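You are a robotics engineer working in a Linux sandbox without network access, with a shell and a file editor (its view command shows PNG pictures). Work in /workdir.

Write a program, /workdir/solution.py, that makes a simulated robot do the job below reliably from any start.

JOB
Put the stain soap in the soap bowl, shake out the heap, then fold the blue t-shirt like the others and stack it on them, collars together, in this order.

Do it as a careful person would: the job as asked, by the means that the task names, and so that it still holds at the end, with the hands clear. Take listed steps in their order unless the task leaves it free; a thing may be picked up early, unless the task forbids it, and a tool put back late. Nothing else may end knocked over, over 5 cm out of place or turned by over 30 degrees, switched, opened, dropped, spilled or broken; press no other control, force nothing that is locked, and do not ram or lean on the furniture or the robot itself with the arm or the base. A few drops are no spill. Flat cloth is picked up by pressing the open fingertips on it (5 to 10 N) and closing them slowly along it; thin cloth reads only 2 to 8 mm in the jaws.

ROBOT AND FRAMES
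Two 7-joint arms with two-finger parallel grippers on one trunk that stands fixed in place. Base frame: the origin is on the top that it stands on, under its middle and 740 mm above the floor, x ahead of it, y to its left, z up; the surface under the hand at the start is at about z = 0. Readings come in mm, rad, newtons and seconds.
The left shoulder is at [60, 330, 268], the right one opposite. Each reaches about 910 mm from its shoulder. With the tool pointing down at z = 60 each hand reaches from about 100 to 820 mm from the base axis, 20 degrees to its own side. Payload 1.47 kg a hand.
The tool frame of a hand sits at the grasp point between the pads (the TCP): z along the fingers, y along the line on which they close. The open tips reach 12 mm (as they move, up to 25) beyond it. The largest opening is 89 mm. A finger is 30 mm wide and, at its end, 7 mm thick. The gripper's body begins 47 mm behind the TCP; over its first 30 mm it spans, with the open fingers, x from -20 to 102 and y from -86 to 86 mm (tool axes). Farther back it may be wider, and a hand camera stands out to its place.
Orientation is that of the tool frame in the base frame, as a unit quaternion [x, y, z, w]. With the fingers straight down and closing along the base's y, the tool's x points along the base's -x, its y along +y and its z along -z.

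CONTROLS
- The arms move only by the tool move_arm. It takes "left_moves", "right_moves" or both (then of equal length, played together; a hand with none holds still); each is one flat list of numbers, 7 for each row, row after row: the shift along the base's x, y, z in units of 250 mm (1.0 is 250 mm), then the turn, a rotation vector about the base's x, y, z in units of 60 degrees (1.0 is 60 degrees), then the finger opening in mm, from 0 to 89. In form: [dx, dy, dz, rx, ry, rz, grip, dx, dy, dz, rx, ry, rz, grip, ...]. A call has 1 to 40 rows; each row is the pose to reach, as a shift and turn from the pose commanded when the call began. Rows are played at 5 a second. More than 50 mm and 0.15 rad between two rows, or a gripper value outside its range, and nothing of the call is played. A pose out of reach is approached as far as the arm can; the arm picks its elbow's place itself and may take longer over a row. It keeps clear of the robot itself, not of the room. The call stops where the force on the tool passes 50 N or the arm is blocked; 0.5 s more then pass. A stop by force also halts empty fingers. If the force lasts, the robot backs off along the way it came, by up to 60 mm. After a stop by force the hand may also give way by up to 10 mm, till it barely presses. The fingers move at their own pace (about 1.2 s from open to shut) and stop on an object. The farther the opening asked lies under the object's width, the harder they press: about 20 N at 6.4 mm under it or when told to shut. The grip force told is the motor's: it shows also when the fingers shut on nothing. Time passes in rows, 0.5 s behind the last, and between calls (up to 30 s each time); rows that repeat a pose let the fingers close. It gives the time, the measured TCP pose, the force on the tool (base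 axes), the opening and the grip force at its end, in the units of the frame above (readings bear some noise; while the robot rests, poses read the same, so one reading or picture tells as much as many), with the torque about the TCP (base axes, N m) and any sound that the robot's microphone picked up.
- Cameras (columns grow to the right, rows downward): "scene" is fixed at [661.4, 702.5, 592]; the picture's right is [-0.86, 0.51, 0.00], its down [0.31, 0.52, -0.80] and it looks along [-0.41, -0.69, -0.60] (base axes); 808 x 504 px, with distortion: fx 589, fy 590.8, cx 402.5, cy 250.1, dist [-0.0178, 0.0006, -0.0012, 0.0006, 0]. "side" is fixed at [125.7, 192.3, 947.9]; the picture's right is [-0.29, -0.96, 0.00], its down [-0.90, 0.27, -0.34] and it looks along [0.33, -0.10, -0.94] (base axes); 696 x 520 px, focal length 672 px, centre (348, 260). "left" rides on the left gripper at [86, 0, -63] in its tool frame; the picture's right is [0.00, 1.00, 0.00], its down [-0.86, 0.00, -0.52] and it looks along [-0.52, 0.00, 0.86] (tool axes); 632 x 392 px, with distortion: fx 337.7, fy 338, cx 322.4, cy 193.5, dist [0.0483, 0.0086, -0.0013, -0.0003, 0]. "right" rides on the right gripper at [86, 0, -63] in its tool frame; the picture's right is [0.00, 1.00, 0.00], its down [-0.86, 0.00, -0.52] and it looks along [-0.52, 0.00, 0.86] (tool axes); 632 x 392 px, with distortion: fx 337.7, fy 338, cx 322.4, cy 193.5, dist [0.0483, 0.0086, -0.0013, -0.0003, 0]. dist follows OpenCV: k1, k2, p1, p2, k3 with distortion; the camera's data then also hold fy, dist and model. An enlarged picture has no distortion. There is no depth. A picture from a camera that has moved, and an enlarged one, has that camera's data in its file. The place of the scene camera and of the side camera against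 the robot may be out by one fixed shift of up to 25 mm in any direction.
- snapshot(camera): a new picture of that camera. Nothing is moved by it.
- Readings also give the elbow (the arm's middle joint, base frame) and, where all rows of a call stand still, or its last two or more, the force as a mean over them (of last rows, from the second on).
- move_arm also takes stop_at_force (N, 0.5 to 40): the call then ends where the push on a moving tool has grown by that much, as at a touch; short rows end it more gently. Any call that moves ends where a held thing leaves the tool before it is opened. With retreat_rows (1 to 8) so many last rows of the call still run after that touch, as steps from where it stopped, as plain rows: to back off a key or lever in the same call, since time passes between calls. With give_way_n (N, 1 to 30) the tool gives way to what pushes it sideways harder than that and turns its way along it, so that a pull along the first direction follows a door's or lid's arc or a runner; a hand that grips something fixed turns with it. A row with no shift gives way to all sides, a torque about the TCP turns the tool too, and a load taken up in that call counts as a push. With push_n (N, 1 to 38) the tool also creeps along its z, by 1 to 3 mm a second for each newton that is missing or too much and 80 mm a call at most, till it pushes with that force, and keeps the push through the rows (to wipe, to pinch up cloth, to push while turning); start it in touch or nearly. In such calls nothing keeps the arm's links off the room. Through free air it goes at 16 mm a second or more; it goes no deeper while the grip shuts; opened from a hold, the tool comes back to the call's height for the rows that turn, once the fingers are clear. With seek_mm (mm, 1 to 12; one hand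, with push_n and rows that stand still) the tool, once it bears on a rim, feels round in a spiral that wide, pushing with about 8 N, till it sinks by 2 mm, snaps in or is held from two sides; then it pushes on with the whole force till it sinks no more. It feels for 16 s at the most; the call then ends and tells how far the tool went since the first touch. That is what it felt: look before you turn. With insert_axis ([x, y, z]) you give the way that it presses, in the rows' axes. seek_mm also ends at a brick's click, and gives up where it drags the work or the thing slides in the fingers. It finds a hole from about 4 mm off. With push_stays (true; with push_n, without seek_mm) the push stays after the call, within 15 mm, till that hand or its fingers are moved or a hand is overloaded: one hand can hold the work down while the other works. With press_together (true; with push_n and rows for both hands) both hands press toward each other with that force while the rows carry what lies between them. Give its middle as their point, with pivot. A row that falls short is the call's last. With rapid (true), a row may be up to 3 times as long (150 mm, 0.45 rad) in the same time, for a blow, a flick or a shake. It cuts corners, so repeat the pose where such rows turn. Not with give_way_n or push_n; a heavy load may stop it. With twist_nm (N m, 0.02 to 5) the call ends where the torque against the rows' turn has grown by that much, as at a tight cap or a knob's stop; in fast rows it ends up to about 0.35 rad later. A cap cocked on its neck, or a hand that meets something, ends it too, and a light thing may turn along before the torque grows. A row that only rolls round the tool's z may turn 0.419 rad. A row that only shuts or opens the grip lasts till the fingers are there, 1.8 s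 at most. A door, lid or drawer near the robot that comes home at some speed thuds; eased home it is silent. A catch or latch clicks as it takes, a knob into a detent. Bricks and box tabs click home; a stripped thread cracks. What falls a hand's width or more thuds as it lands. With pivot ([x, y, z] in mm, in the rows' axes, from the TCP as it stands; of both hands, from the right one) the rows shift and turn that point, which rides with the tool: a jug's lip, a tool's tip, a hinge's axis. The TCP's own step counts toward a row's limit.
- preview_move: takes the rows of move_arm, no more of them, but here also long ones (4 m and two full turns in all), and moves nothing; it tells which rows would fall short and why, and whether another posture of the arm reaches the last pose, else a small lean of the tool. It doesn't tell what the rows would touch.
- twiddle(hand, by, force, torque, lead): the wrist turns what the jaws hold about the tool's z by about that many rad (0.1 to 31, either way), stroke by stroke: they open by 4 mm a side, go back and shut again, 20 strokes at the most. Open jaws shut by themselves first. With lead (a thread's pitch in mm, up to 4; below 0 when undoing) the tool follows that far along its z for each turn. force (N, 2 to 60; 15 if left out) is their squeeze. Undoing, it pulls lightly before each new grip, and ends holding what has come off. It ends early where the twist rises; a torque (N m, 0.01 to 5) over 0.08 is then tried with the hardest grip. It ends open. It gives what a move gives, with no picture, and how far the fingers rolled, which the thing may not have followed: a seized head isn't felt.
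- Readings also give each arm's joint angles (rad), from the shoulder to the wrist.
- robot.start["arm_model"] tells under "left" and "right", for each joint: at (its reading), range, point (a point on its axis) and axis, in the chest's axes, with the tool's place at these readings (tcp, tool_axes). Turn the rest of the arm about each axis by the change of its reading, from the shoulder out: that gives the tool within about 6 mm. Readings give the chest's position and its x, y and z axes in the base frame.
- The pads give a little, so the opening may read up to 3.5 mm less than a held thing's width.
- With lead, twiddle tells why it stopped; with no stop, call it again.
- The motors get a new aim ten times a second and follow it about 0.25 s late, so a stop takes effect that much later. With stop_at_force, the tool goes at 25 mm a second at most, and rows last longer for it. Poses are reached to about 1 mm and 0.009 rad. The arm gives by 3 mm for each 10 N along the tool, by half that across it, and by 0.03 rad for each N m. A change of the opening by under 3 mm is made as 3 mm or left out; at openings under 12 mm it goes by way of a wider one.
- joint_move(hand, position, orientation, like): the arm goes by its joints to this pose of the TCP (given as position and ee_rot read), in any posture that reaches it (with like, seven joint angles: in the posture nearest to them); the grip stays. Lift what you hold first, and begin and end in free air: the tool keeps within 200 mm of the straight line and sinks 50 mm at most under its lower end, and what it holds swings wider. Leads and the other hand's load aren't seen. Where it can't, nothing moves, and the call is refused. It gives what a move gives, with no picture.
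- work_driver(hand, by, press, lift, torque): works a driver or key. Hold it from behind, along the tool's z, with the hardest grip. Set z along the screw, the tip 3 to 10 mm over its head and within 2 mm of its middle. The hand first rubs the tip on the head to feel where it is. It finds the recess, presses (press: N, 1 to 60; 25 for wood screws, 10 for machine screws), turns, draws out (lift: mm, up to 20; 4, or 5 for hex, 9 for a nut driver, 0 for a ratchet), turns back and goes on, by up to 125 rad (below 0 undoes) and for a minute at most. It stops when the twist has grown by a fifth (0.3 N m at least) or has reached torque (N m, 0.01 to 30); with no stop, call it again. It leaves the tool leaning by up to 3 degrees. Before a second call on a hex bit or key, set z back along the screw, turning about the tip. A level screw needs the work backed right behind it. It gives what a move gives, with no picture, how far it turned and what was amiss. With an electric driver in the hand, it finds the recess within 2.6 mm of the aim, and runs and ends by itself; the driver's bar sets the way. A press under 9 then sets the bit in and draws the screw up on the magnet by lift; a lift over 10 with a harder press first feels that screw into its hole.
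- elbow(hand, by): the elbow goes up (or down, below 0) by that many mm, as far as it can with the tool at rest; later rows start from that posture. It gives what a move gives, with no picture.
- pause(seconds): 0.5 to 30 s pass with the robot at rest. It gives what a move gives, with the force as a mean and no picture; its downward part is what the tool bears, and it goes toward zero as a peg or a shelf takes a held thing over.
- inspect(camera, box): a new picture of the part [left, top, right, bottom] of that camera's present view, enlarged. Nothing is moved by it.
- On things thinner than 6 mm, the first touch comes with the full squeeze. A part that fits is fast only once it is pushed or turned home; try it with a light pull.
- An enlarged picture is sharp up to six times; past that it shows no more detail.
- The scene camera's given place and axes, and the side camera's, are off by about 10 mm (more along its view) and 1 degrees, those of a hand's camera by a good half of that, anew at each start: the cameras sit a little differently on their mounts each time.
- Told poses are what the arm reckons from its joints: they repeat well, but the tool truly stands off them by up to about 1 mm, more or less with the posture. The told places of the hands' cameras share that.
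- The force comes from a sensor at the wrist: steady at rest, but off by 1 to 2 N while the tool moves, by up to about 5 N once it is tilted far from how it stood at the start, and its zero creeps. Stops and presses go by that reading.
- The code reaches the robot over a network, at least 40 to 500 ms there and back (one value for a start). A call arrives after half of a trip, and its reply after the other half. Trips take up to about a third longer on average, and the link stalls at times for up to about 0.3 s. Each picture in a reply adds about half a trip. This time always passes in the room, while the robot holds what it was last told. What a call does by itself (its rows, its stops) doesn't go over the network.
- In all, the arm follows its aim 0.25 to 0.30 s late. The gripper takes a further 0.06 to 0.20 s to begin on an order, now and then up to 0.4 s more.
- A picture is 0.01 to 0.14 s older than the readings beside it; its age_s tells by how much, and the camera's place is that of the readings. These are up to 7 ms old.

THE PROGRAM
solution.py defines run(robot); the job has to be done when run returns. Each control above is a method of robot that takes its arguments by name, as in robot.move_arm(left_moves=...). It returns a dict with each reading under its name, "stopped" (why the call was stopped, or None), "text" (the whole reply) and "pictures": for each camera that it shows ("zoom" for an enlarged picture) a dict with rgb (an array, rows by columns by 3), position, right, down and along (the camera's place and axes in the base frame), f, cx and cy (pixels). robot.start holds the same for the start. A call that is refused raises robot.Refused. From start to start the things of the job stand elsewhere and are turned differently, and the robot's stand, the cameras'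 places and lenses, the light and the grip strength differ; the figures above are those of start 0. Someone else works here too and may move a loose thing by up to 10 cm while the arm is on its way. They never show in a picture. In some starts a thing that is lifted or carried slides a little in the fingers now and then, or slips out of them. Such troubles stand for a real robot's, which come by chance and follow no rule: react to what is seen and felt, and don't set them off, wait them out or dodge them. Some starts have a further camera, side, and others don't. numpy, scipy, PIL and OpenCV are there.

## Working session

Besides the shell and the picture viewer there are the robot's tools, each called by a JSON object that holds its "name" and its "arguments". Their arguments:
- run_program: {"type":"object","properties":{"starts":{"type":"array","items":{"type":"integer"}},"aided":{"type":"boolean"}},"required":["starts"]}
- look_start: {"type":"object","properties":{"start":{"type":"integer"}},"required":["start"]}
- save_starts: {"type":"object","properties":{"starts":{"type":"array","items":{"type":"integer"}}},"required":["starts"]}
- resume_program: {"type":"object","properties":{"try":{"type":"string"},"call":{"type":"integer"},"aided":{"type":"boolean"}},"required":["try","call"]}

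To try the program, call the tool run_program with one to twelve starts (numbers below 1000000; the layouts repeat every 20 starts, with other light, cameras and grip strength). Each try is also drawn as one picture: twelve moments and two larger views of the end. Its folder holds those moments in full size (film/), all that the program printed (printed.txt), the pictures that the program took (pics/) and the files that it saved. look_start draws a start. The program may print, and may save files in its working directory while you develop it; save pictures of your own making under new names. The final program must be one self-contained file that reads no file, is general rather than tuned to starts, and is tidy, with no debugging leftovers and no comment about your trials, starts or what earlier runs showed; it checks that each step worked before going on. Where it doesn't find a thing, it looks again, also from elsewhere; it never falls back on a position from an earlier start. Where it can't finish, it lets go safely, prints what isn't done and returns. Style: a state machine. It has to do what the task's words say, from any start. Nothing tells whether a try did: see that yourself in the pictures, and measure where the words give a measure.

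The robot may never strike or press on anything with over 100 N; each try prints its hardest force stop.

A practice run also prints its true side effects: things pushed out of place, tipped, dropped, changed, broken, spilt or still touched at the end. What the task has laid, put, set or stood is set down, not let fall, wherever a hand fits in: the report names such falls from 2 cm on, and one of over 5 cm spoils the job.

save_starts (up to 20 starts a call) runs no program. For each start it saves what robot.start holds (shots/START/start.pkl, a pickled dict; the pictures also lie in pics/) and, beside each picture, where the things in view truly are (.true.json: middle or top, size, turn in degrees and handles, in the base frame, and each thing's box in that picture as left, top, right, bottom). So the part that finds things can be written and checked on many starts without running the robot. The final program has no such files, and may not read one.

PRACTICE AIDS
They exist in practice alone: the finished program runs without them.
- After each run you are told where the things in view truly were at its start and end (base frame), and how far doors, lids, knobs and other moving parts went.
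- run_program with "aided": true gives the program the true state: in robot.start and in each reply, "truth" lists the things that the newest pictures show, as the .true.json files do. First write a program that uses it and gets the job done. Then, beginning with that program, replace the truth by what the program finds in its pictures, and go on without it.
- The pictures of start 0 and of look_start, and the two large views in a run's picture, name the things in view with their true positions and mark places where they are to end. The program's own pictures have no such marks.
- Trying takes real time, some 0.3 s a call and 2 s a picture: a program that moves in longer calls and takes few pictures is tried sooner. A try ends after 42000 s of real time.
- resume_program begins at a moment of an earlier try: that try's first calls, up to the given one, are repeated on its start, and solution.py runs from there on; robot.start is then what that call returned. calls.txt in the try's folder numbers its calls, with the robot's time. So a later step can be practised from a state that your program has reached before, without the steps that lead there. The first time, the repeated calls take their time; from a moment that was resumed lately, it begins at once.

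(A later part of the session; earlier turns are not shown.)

```bash
cd /workdir; cat src/d_hands.py
```

```text
LEANS = ((0, 0), (20, 2), (35, 6), (-15, 3))        # leans of the tool about the closing line, with their costs
FEASIBLE = 40.0                                     # a plan that costs more is not carried out
HOLD = 74.0                                         # the folded shirt is held this far to each side of its middle
PAT_DEPTH = 9.0                                     # a pat presses the shirt down to this thickness
ANY_CLOTH, ALL_LAYERS = .8, 5.5                     # the least opening of jaws that hold cloth, or the whole folded shirt


class Style:
    """How cloth is pinched and let go; lengths in mm."""

    def __init__(self, bite, thick=3.0, land=12.0, loss=0.0, loose=11.0, follow=45.0, rise=3.0, diagonal=False, press=7.0):
        self.bite, self.diagonal = bite, diagonal   # the jaws' opening; whether they close across a corner
        self.thick, self.land = thick, land         # the cloth's height at the pinch; the fingertips' at the end
        self.loss, self.loose = loss, loose         # the length that the pinch gathers up; how far the jaws open to let go
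        self.follow, self.rise = follow, rise       # how far the loosened fingers go on, and up
        self.press = press                          # how hard the open fingertips press, in N

    def pinch(self, edge, out, side=None):
        """The point and closing heading for an edge facing `out`, by a corner on its `side` if there is one."""
        inset = self.bite / 2 - 7
        if side is None:
            return edge - inset * out, heading(out)
        return edge - inset * out - 17 * side, heading(out + self.diagonal * side)


HEAP = Style(45, thick=15, land=14, follow=0)
SHOULDER = Style(45, thick=15, land=14, follow=20)
FETCH = Style(45, thick=45, land=25, follow=0)
HEM_LAY = Style(45, land=12, follow=20)
FLAP_HEM = Style(45, land=12, loss=46)
FLAP_SLEEVE = Style(45, thick=5, land=20, loss=30)
HALF = Style(45, thick=10, land=24, loss=15, diagonal=True)
PACKET = Style(70, thick=18, land=PILE_HEIGHT + 27, loss=23, loose=26, follow=40, rise=30, press=8.5)


def touching(xy, z, turn, opening=0.0):
    """The pose in which the lowest corner of a fingertip is at height z."""
    x, y, _ = abs(turn.as_matrix()[2])
    return at(xy, z + 13 * x + (opening / 2 + 5) * y), turn


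def tilted(angle, side, tilt, roll, twist):
    """Jaws that close along a heading, the camera on one side, tilted ahead, rolled to the left and twisted."""
    return tool(angle + 90 * side + twist, np.hypot(tilt, roll), angle + heading((tilt, roll)))


def backed(pose, by):
    """The pose drawn back along the fingers."""
    return pose[0] - by * pose[1].apply([0, 0, 1]), pose[1]


def leaving(xy, way, turn, style):
    """The last poses of a path: down, on along `way` while the cloth slides out, and up."""
    end = xy + style.follow * way
    return [touching(xy, style.land, turn, 16), touching(end, style.land + style.rise, turn, 16), (at(end, style.land + 110), turn)]


class Hands:
    """Plans and carries out the ways of handling the shirt."""

    def __init__(self, rig):
        self.rig = rig

    def clear_of(self, pinch):
        """The pinch, moved away from the bowl and the pile as far as the fingers need."""
        point, closing = pinch
        for outside, _ in self.rig.obstacles:
            away = outside(point + np.eye(2)) - outside(point)
            point = point + np.clip(CLEAR - outside(point), 0, 60) * away
        return point, closing

    def take(self, plan, least=ANY_CLOTH):
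        """Presses the open fingertips on the cloth and shuts them; gives the plan as it is then followed."""
        rig = self.rig
        plan = rig.begin(plan, max(o.style.bite for o in plan.options.values()))
        rig.move({h: [(o.path[1][0] + [0, 0, o.style.thick + 4], o.path[1][1])] for h, o in plan.options.items()})
        wait = 4 + int(max(o.style.thick for o in plan.options.values()) / 4)
        rig.play({h: [(rig.pose[h], rig.grip[h])] * wait + [(rig.pose[h], 0)] for h in plan.hands},
                 push_n=max(o.style.press for o in plan.options.values()))
        if any(rig.pose[h][0][2] - o.path[1][0][2] > max(o.style.thick, 17) for h, o in plan.options.items()):
            raise Trouble('the fingers did not get down')
        if min(rig.opening(hand) for hand in plan.hands) < least:
            rig.play({h: [(rig.pose[h], o.style.bite)] for h, o in plan.options.items()})
            raise Trouble('too little cloth in the jaws')
        return plan

    def check_hold(self, plan):
        if min(self.rig.opening(hand) for hand in plan.hands) < ANY_CLOTH:
            raise Trouble('the cloth has slipped out of the jaws')

    def release(self, plan, ends):
        """Loosens the jaws at the first of three poses, lets the cloth slide out up to the second and rises."""
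        rows = {}
        for hand, (first, second, third) in ends.items():
            loose = max(self.rig.opening(hand), 5) + plan.options[hand].style.loose
            rows[hand] = ([(first, loose), (between(first, second, .5), loose), (second, loose), (second, loose + 14)]
                          + [(between(second, third, k / 3), loose + 14) for k in (1, 2, 3)])
        self.rig.play(rows)

    def carry_out(self, plan, pause=None, least=ANY_CLOTH):
        """Pinches, follows the paths, with a stop before the pose `pause` for the cloth to hang still, and lets go."""
        plan = self.take(plan, least)
        for first, last in ((2, pause), (pause, -2)) if pause else ((2, -2),):
            self.rig.move(plan.part(first, last), step=35)
            self.check_hold(plan)
        self.release(plan, plan.part(-3))

    def lay_path(self, hand, way, spot, span, style):
        """Picks up a point, hangs the shirt out and draws it down over the table toward the spot."""
        point, camera, lean, turn, pitch, last_lean, far, scale = way
        over = lambda along, z: at(spot.point(along * scale, SIDE[hand] * span / 2), z * scale)
        bearing = heading(over(350, 0)[:2] - self.rig.arms[hand].base)
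        toward = bearing - np.clip(wrap(bearing - spot.angle), -20, 20)
        first, high, last = tool(camera, lean), tool(camera + turn, pitch, toward), tool(camera + turn, last_lean)
        return [(at(point, 170), first), touching(point, 0, first), (at(point, 170), first), (over(250, 610), high),
                (over(far, 540), high), (over(far - 40, 420), high), (over(250, 170), tool(camera + turn, 20, toward)),
                (over(80, 50), last)] + leaving(over(10, 0)[:2], -spot.axes[0], last, style)

    def plan_lay(self, pinches, spot, style, span=None, scale=1.0):
        """The pinches are the left hand's and the right one's; `span` is their distance along the cloth, if it is known,
        and `scale` the share of the shirt's length that hangs from them."""
        turn = wrap(spot.angle + 90 - heading(pinches[0][0] - pinches[1][0]))

        def options(hand, pinch, far):
            (point, closing), found = self.clear_of(pinch), []
            for flip, (lean, cost), (last, more), pitch, extra in itertools.product(
                    (90, -90), LEANS, LEANS[::3], (40, 58), (0,) if span else (0, 45, -45)):
                way = point, closing + flip, lean, turn + extra, pitch, last, far, scale
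                cost += more + abs(extra) / 20 + (540 - far) / 20 * bool(span) + max(abs(turn) - 100, 0) / 2
                found.append(Option(self.lay_path(hand, way, spot, span or 450, style), cost, way=way, style=style, span=span))
            return found

        return cheapest(self.rig.choose({hand: options(hand, pinch, far) for hand, pinch in zip(HANDS, pinches)})
                        for far in ((540, 460) if span else (480,)) if abs(turn) <= 140)

    def lay(self, plan, spot):
        """Lifts the shirt by two points, pulls it taut, shakes it and lays it down."""
        rig, plan = self.rig, self.take(plan)
        part = lambda width, first, last=None: {h: self.lay_path(h, o.way, spot, width, o.style)[first:last]
                                                for h, o in plan.options.items()}
        apart, span = lambda: norm(rig.pose['left'][0] - rig.pose['right'][0]), plan.options['left'].span
        rig.move(part(span or np.clip(apart() - 25, min(apart() + 70, 290), 400), 2, 4), step=80)
        self.check_hold(plan)
        if not span:
            rig.move(part(465, 3, 4), stop_at_force=2.5)
            span = apart() - 15
        swings = [at(along * spot.axes[0], z) for along, z in ((0, 0), (70, -40), (-50, -10), (70, -40), (-50, -10), (70, -40), (0, 0))]
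        rig.play({h: [((pose[0] + swing, pose[1]), 0) for swing in swings] for h, (pose,) in part(span, 3, 4).items()}, rapid=True)
        self.check_hold(plan)
        rig.move(part(span, 4, 9), step=70)
        self.release(plan, part(span, 8))

    def plan_fetch(self, point, z, spot):
        """One hand lifts the shirt by a point at height z and draws it down over the spot."""
        def options(hand, _):
            found, base, above = [], self.rig.arms[hand].base, spot.point(300, 0)
            for turn, (lean, cost), early in itertools.product((0, 45, -45, 90, -90), LEANS, (0, .6)):
                first, raised = (tool(heading(point - base) + turn, k, heading(point - base)) for k in (lean, 40))
                high, last = (tool(heading(above - base), k) for k in (35, 10))
                path = [(at(point, z + 170), first), touching(point, z, first), (at(point, z + 200), first),
                        (at(point + early * (above - point), 520), raised), (at(above, 520), high)]
                found.append(Option(path + leaving(spot.point(140, 0), -spot.axes[0], last, FETCH),
                                    cost + abs(turn) / 45 + 8 * early, style=FETCH))
            return found

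        return self.rig.assign([point], options)

    def plan_fold(self, jobs):
        """Each job (pinch, landing point, style) takes cloth over a fold line in an arc."""
        def options(hand, job):
            (start, closing), end, style = job
            radius, way, found = norm(end - start) / 2, (end - start) / norm(end - start), []
            turn = -2 * wrap(closing - heading(way), 180) * style.diagonal
            for flip, (lean, cost), (last_lean, more) in itertools.product((90, -90), LEANS, LEANS):
                first, last = tool(closing + flip, lean), tool(closing + flip + turn, last_lean)
                arc = [(at(start + (end - start) * s, 8 + radius * k + style.land * s), between((start, first), (end, last), s)[1])
                       for s, k in ((.12, .4), (.35, .7), (.6, .66), (.85, .3))]
                path = [(at(start, 130), first), touching(start, 0, first)] + arc + leaving(end, way, last, style)
                found.append(Option(path, cost + more, style=style))
            return found

        return self.rig.assign(jobs, options)

    @staticmethod
    def carrying_sides(pile):
        """The side of the packet that each hand takes."""
        return dict(zip(HANDS, (1, -1) if abs(wrap(pile.angle)) < 60 else (-1, 1)))

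    def plan_packet_pinch(self, hem, pile):
        """The carry's first part alone, for a packet whose open end lies at this frame."""
        def options(side):
            point, found = hem.point(-5, side * HOLD), []
            for tilt, roll, twist in itertools.product((-4, 1, 6), (0, 7, -7), (0, 15, -15)):
                turn = tilted(hem.angle, side, tilt, roll, twist)
                cost = (6 - tilt) ** 2 / 5 + abs(roll) / 7 + abs(twist) / 5
                found.append(Option([(at(point, 140), turn), touching(point, 0, turn)], cost))
            return found

        return self.rig.choose({hand: options(side) for hand, side in self.carrying_sides(pile).items()})

    def plan_carry(self, packet, edges, pile, level):
        """Hangs the packet from two points of its collar end and lays it on the pile, fold first.

        At the pinch, at the touch-down and at the end each tool has a tilt toward the fold, a roll and a twist.
        With `level` it avoids a roll at the pinch that would set the fingers' outer corners down beside the cloth.
        Where the pile's far edge is out of reach, the packet hangs askew and touches down with one corner."""
        sides = self.carrying_sides(pile)
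        toward = sides[max(HANDS, key=lambda hand: norm(pile.centre - self.rig.arms[hand].base))]
        wanted, spread = np.array([12, 0, 0, 25, 0, 0, 22, 0, 0]), np.array([5, 9, 9, 22, 25, 14, 18, 22, 12])

        def option(hand, x, skew):
            def turn(frame, *angles):
                return tilted(frame.angle, sides[hand], *angles)

            def hung(share, rise):
                ahead = unit(pile.angle + toward * skew * share)
                hanging = share * max((pile.point(packet.length / 2, k * packet.width / 2) - end) @ ahead for k in (1, -1))
                return at(end + hanging * ahead, PILE_HEIGHT + hanging + rise), turn(pile, *(share * x[3:6] + (1 - share) * x[6:]))

            start = PACKET.pinch(edges[sides[hand]], -packet.axes[0])[0]
            along, across = packet.local(start) + [PACKET.loss, 0]
            end, length, first = pile.point(along, across), packet.length / 2 - along, turn(packet, *x[:3])
            lifted, over = (at(start + length * packet.axes[0], length + 40), turn(packet, 20, *x[1:3])), hung(1, 45)
            middle = between(lifted, over, .5)
            path = [(at(start, 140), first), touching(start, 0, first), (at(start + 15 * packet.axes[0], 45), first), lifted,
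                    (middle[0] + [0, 0, 30], middle[1]), over, hung(1, 0), hung(.5, 12)]
            off = (x - wanted - [0, 0, 0, 0, 0, x[2], 0, 0, x[2]]) / spread
            cost = off @ off + min(x[0] - 2, 0) ** 2 / 3 + min(x[6] + 18, 0) ** 2 / 14 + skew / 4
            cost += level * min(sides[hand] * x[1], 0) ** 2 / 25
            landed, loosened, _ = leaving(end, -pile.axes[0], turn(pile, *x[6:]), PACKET)
            return Option(path + [landed, loosened, backed(loosened, 130)], cost, x=x, style=PACKET, skew=skew)

        def guesses(hand):
            leans = []
            for along in (packet.length / 2, 60 - packet.length / 2):
                out = pile.point(along, HOLD * sides[hand]) - self.rig.arms[hand].base
                leans.append(np.clip((norm(out) - 665) / 3.2, 15, 70) * unit(heading(out) - pile.angle))
            return [np.r_[8, 0, twist, *(leans[0] + [more, 0]), twist, *(leans[1] + [more, 0]), twist]
                    for twist in (0, 20, -20) for more in (0, 15)]

        def refined(plan):
            return self.rig.refine(plan, lambda hand, x: option(hand, x, plan.options[hand].skew), spread)

        plans = []
        for skew in (0, 12, 24):
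            if cheapest(plans).cost > 20 + skew / 2:
                plans.append(refined(self.rig.choose({h: [option(h, x, skew) for x in guesses(h)] for h in HANDS})))
        return cheapest(refined(plan) if plan.cost > FEASIBLE else plan for plan in plans)

    def plan_pats(self, packet):
        """One open hand pats the shirt on the pile flat, along its sides and its fold, as far as the arm reaches."""
        marks = [(-72, 60), (-15, 60), (38, 60), (76, 60), (64, 0), (76, -60), (38, -60), (-15, -60), (-72, -60)]

        def options(hand, _):
            base, found = self.rig.arms[hand].base, []
            points = [p for p in (packet.point(*mark) for mark in marks) if norm(p - base) < 865] or [packet.centre]
            for flip, more in itertools.product((0, 180), (0, 12)):
                path = []
                for point in points:
                    bearing, lean = heading(point - base), np.clip((norm(point - base) - 665) / 3.2, 0, 58) + more
                    path += [touching(point, PILE_HEIGHT + z, tool(bearing + flip, lean, bearing)) for z in (62, PAT_DEPTH, 62)]
                found.append(Option([backed(path[0], 90)] + path + [backed(path[-1], 60)], 4 * (len(marks) - len(points)) + more / 6))
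            return found

        return self.rig.assign([packet], options)

    def pat(self, plan):
        self.rig.move(self.rig.begin(plan, 50).part(1), step=20)
```

View /workdir/view/a.png

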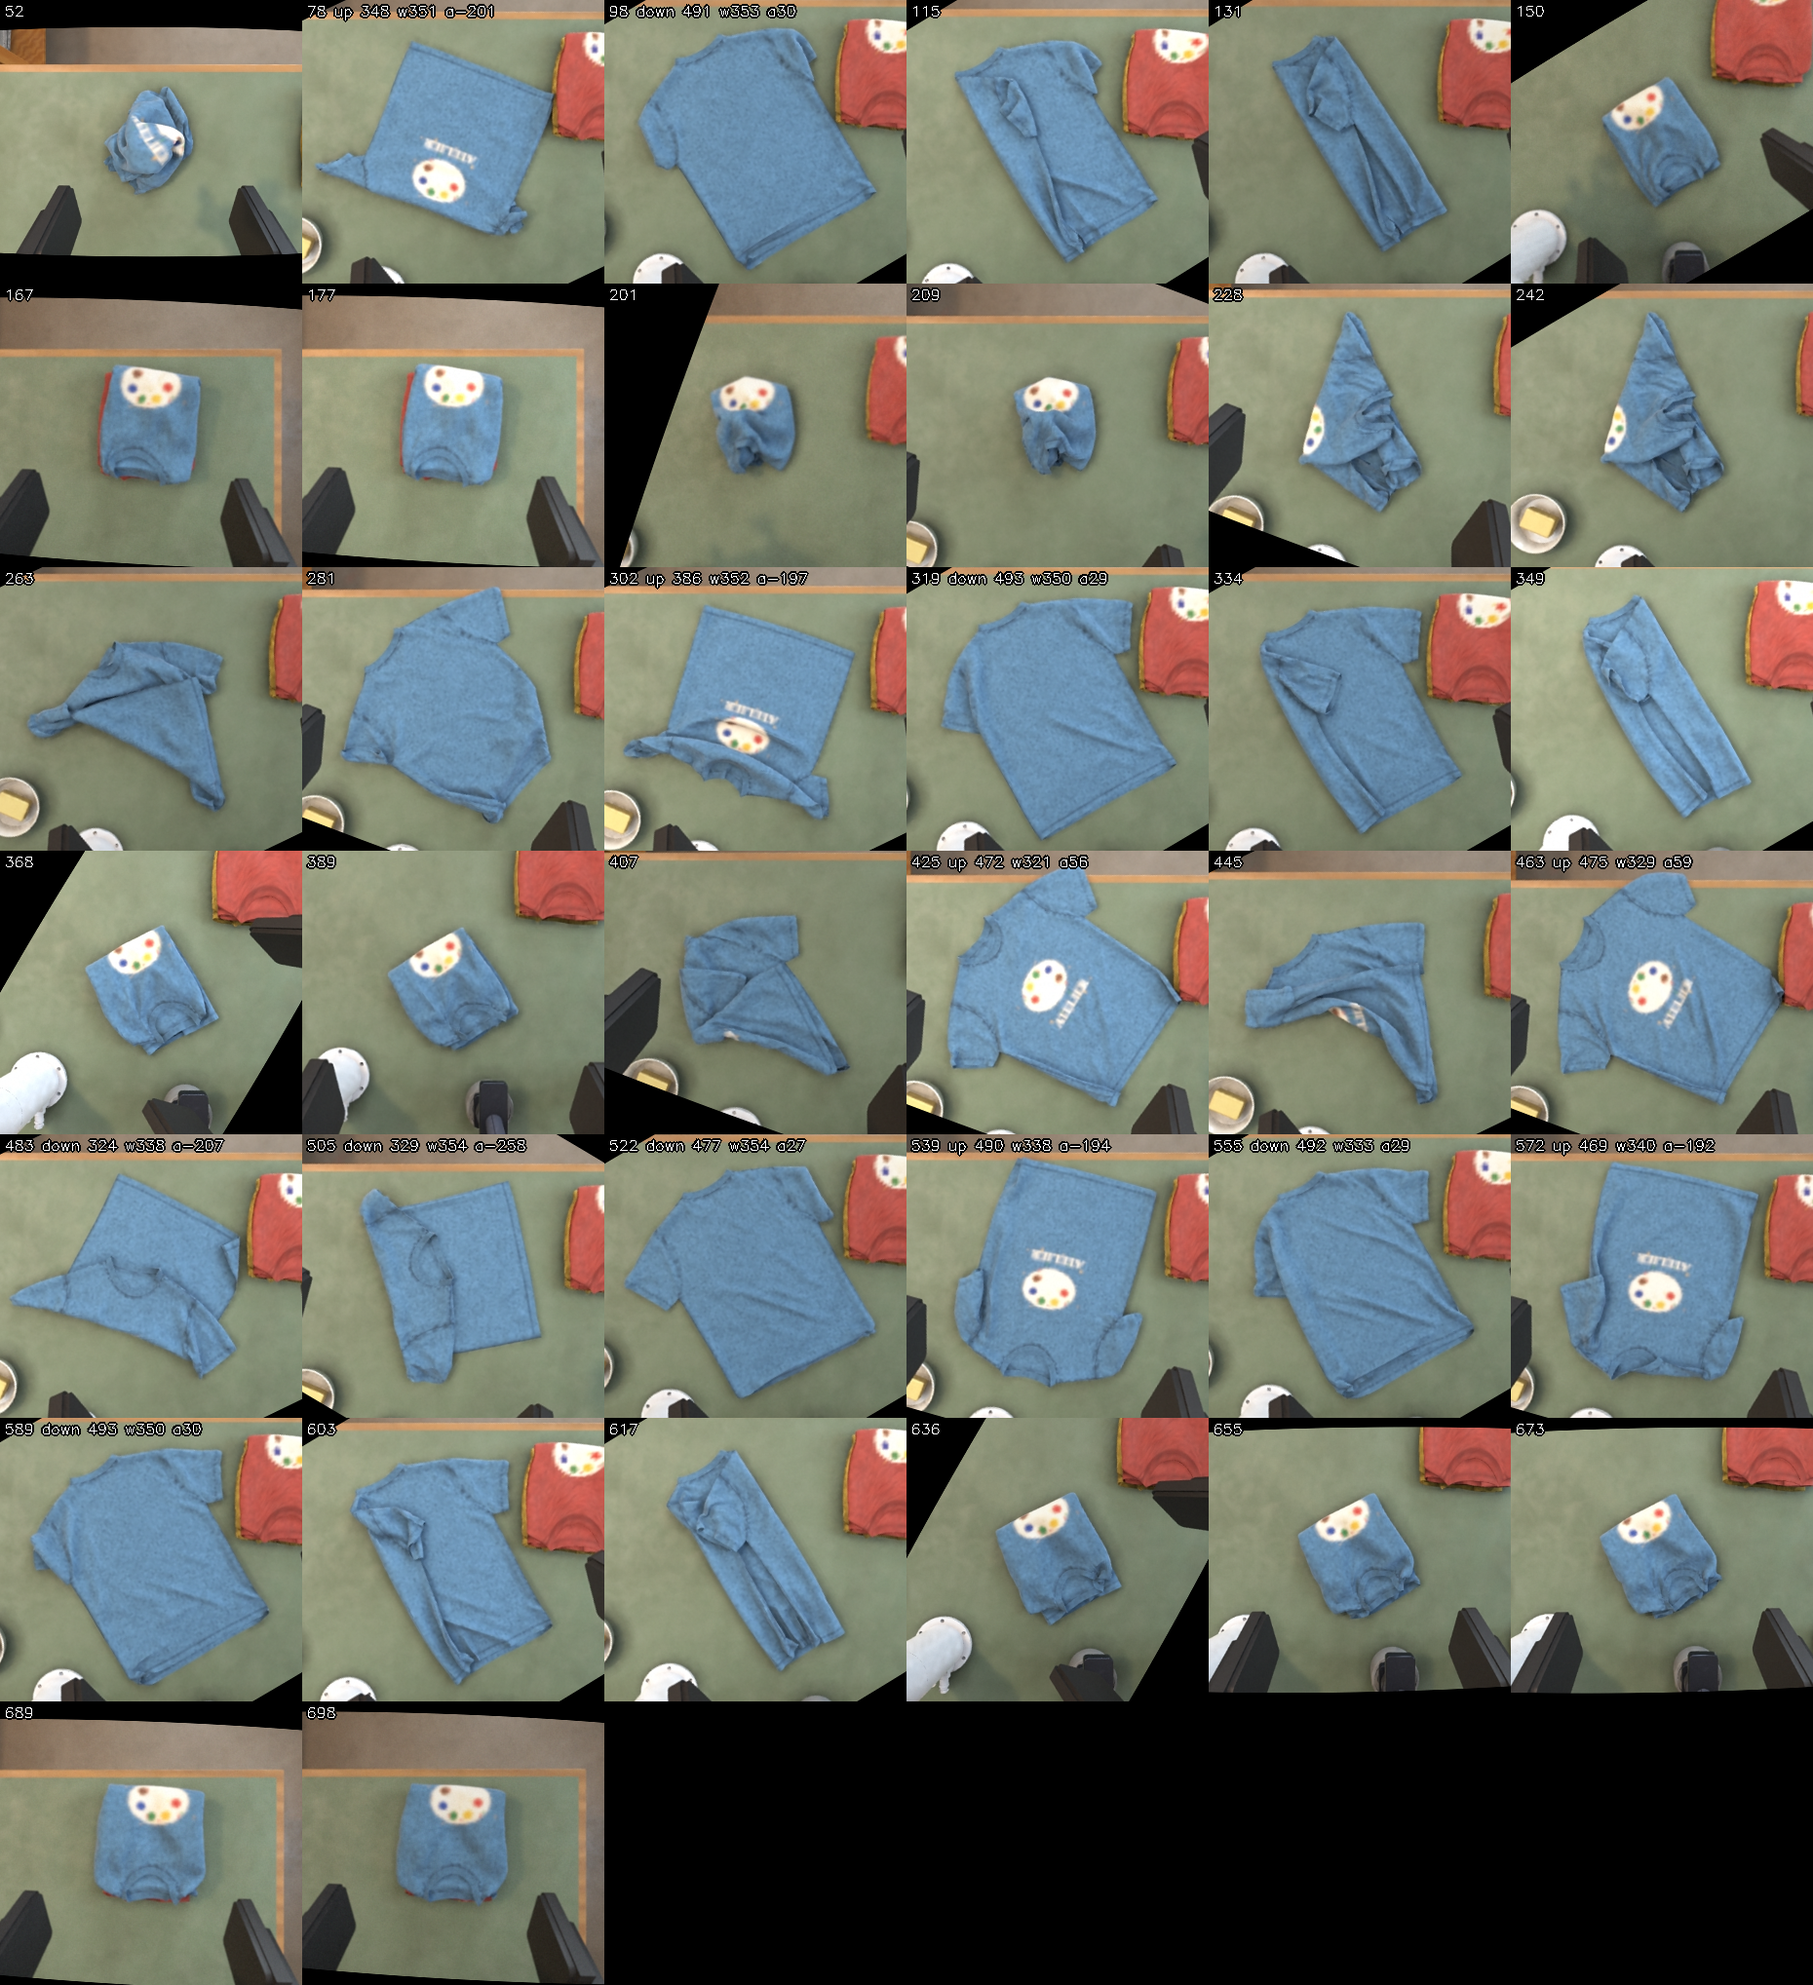

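View /workdir/view/b.png

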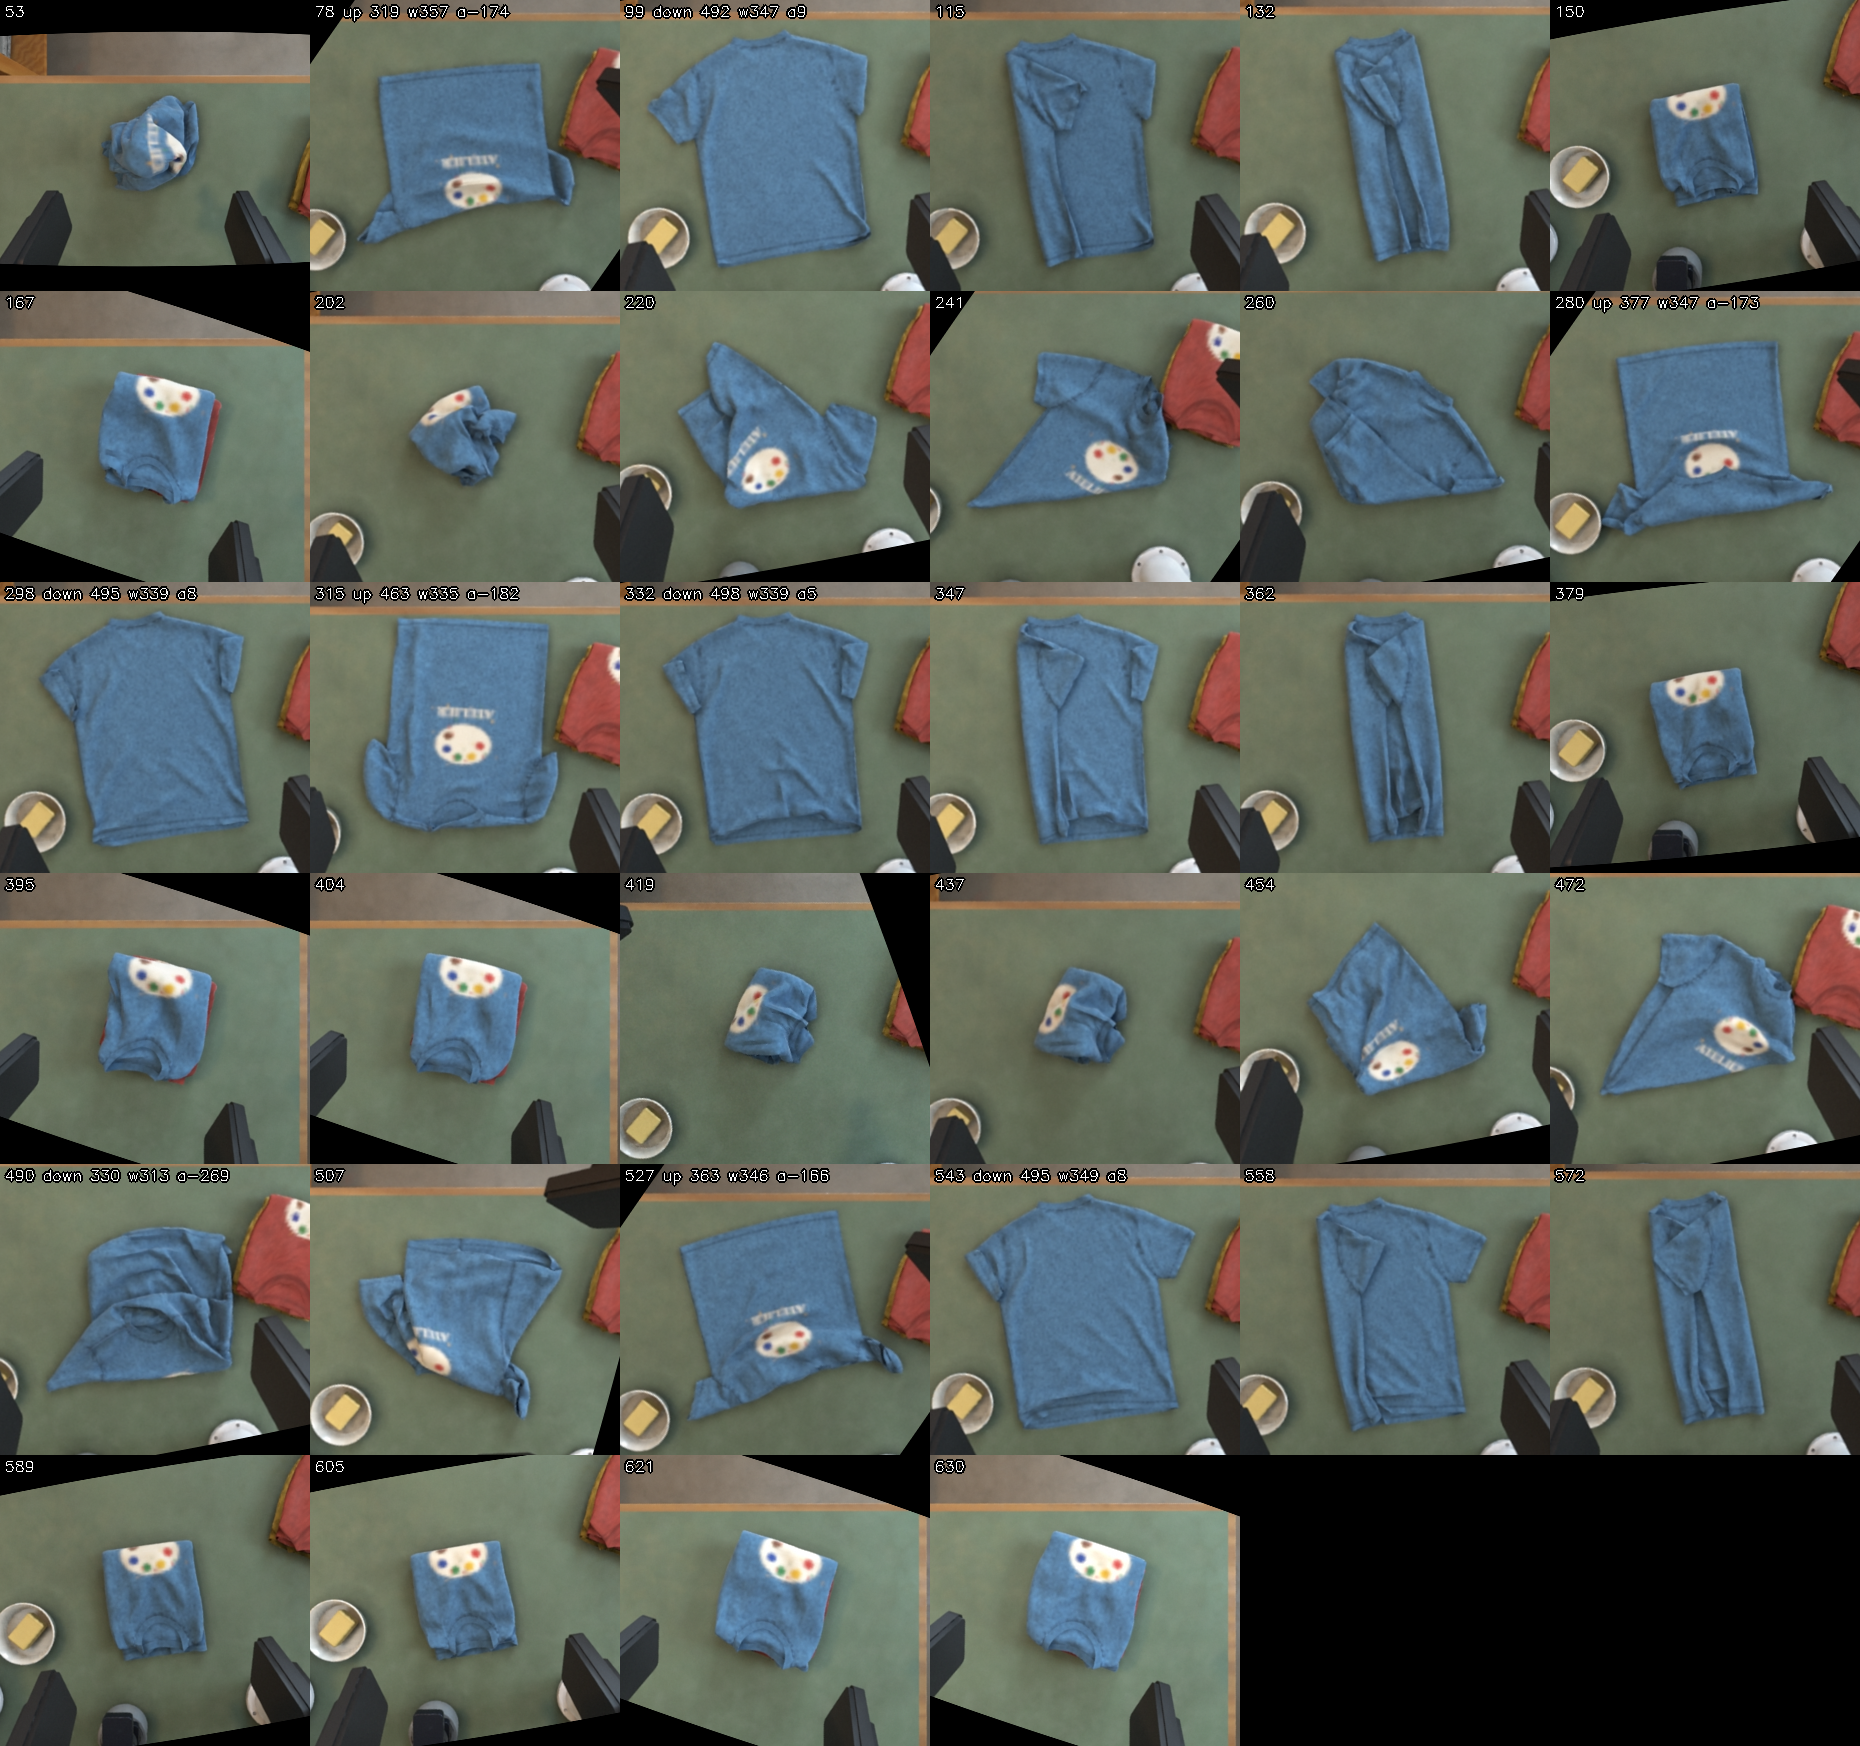

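View /workdir/view/c.png

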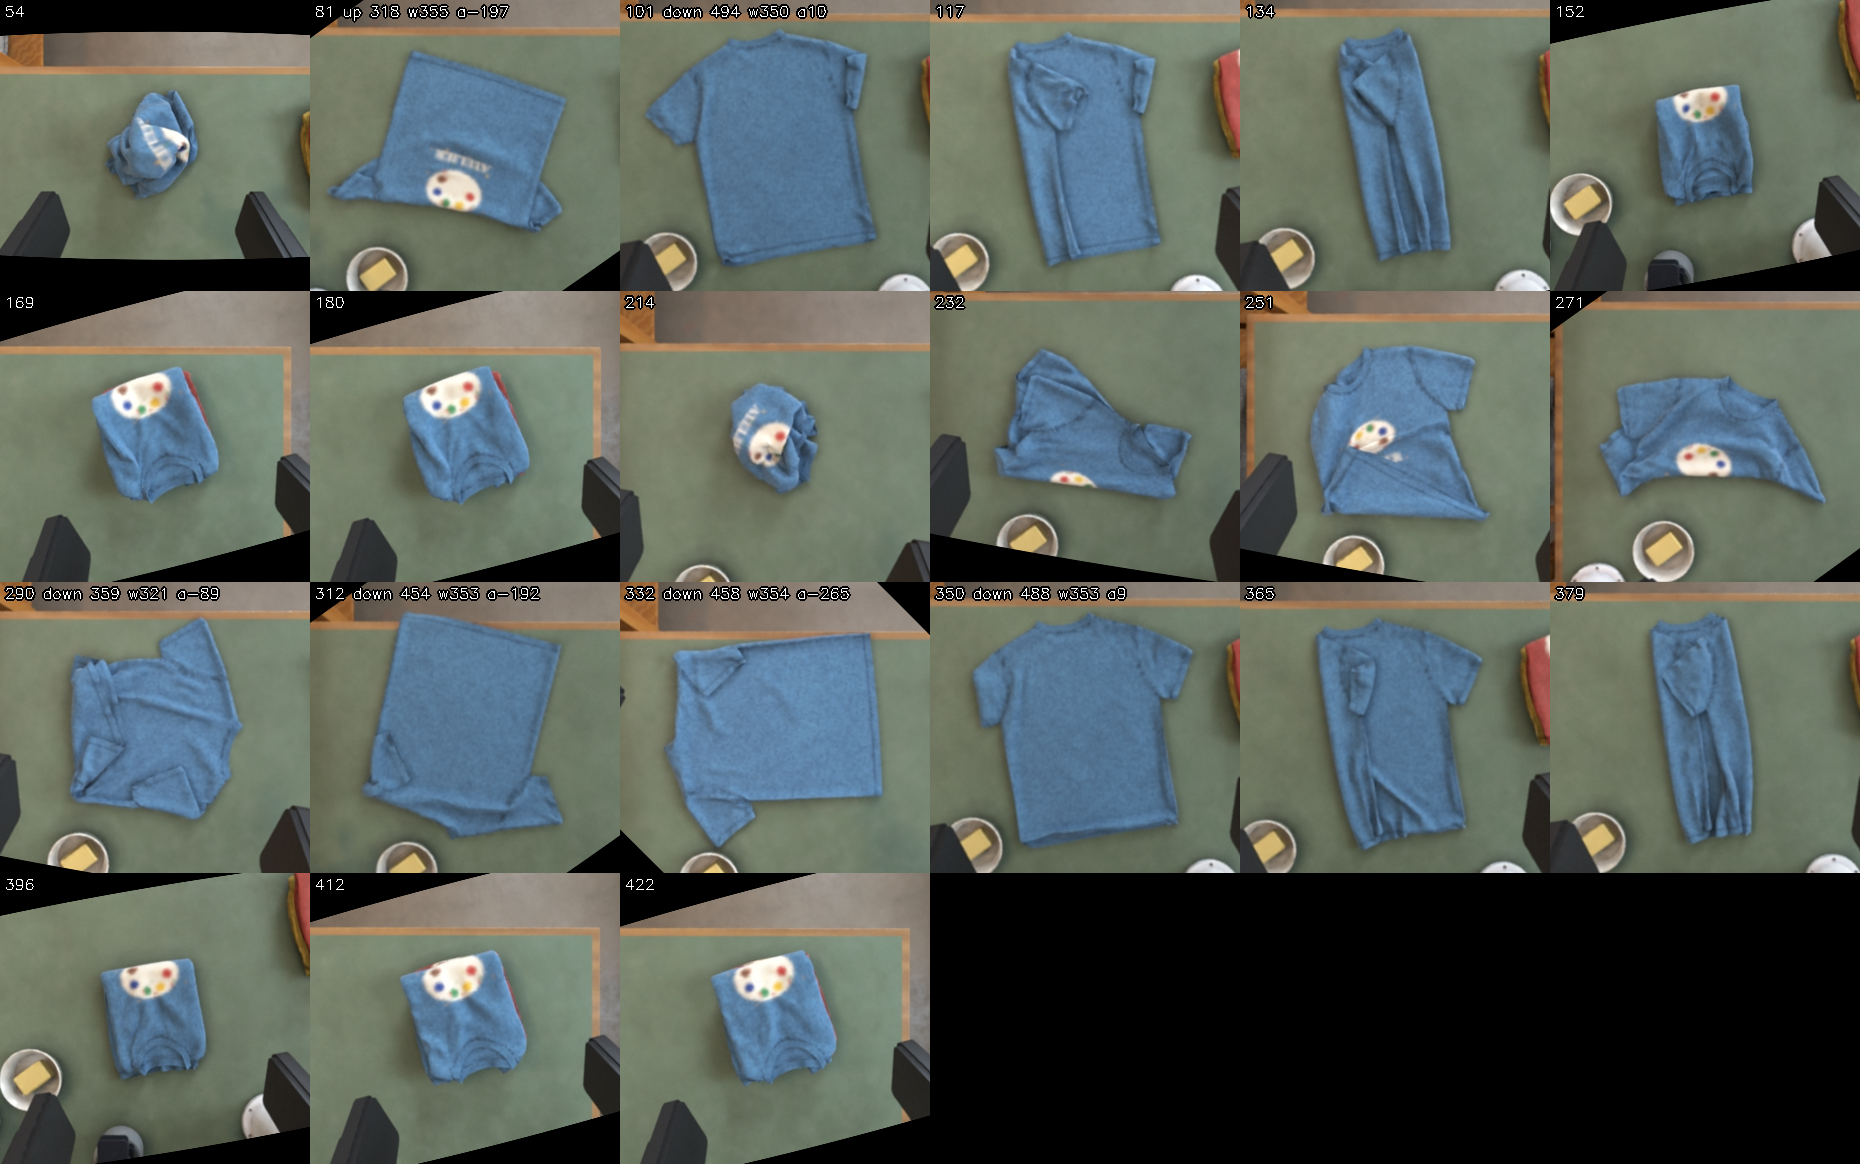

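```bash
cd /workdir; cat dev/cpk.py; cat dev/cends.py
```

```text
exec(open('/workdir/dev/lib.py').read())
I=[]
for a in sys.argv[1:]:
    s,n,z,ang=a.split(':'); d=glob.glob('/workdir/runs/*_start%s'%s)[-1]; R=Run(d,slice(2,12)); v=R.view(int(n)); z=float(z); c=Cloth(v,R.table,z); b=square_up(c.patch,c.mask,float(ang))
    al,ac=b.local(c.patch.xy[c.motif]).T; fill=(b.outside(c.points)<0).sum()/(b.length*b.width)
    print(a,'%.0fx%.0f'%(b.length,b.width),'at',r0([*b.centre,b.angle]),'out %.0f fill %.3f'%(b.outside(c.outline).max(),fill),'print',len(al),r0([al.min(),ac.mean()]) if len(al) else '')
    q=Patch(b.centre,(155,150),.75,b.angle); im=show(q,v.onto(q,z,v.rgb)); drawbox(im,q,b); I.append(label(im,a))
sheet(I,4,'/workdir/view/b.png')
# ends of clean-build runs, from the program's own pictures
exec(open('/workdir/dev/lib.py').read())
I=[]
for d in [d for a in sys.argv[1:] for d in sorted(glob.glob('/workdir/runs/%03d_start*'%int(a)))]:
    if 'Not done' in open(d+'/printed.txt').read(): continue
    name=d.split('start')[-1]; R=Run(d,slice(2,12)); F=handpics(d); pile=None
    for f in F[::-1][2:]:
        v=R.view(f)
        if v.position[2]>540: continue
        q=Patch(v.position[:2],420,2.0); p=find_pile([v],q,R.table)
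        if p: pile=p; break
    v=R.view(F[-1]); c=Cloth(v,R.table,55); b=square_up(c.patch,c.mask,pile.angle)
    off=pile.local(b.corners())-pile.local(pile.corners()); al,ac=b.local(c.patch.xy[c.motif]).T
    fill=(b.outside(c.points)<0).sum()/(b.length*b.width)
    print(name,'pile',r0([*pile.centre,pile.angle,pile.length,pile.width]),'stack %dx%d'%(b.length,b.width),'at',r0(pile.local(b.centre)),'turn %.1f'%wrap(b.angle-pile.angle),'corner off %d'%abs(off).max(),'out %.0f'%b.outside(c.outline).max(),'beyond pile %.0f'%Box(pile.centre,pile.angle,244,215).outside(c.outline).max(),'fill %.3f'%fill,'print across %.0f'%ac.mean(),open(d+'/printed.txt').read().count('Trouble'),'troubles')
    q=Patch(pile.centre,(155,150),.75,pile.angle); im=show(q,v.onto(q,55,v.rgb)); drawbox(im,q,Box(pile.centre,pile.angle,244,215),(255,80,80)); I.append(label(im,name))
sheet(I,4,'/workdir/view/a.png')
```

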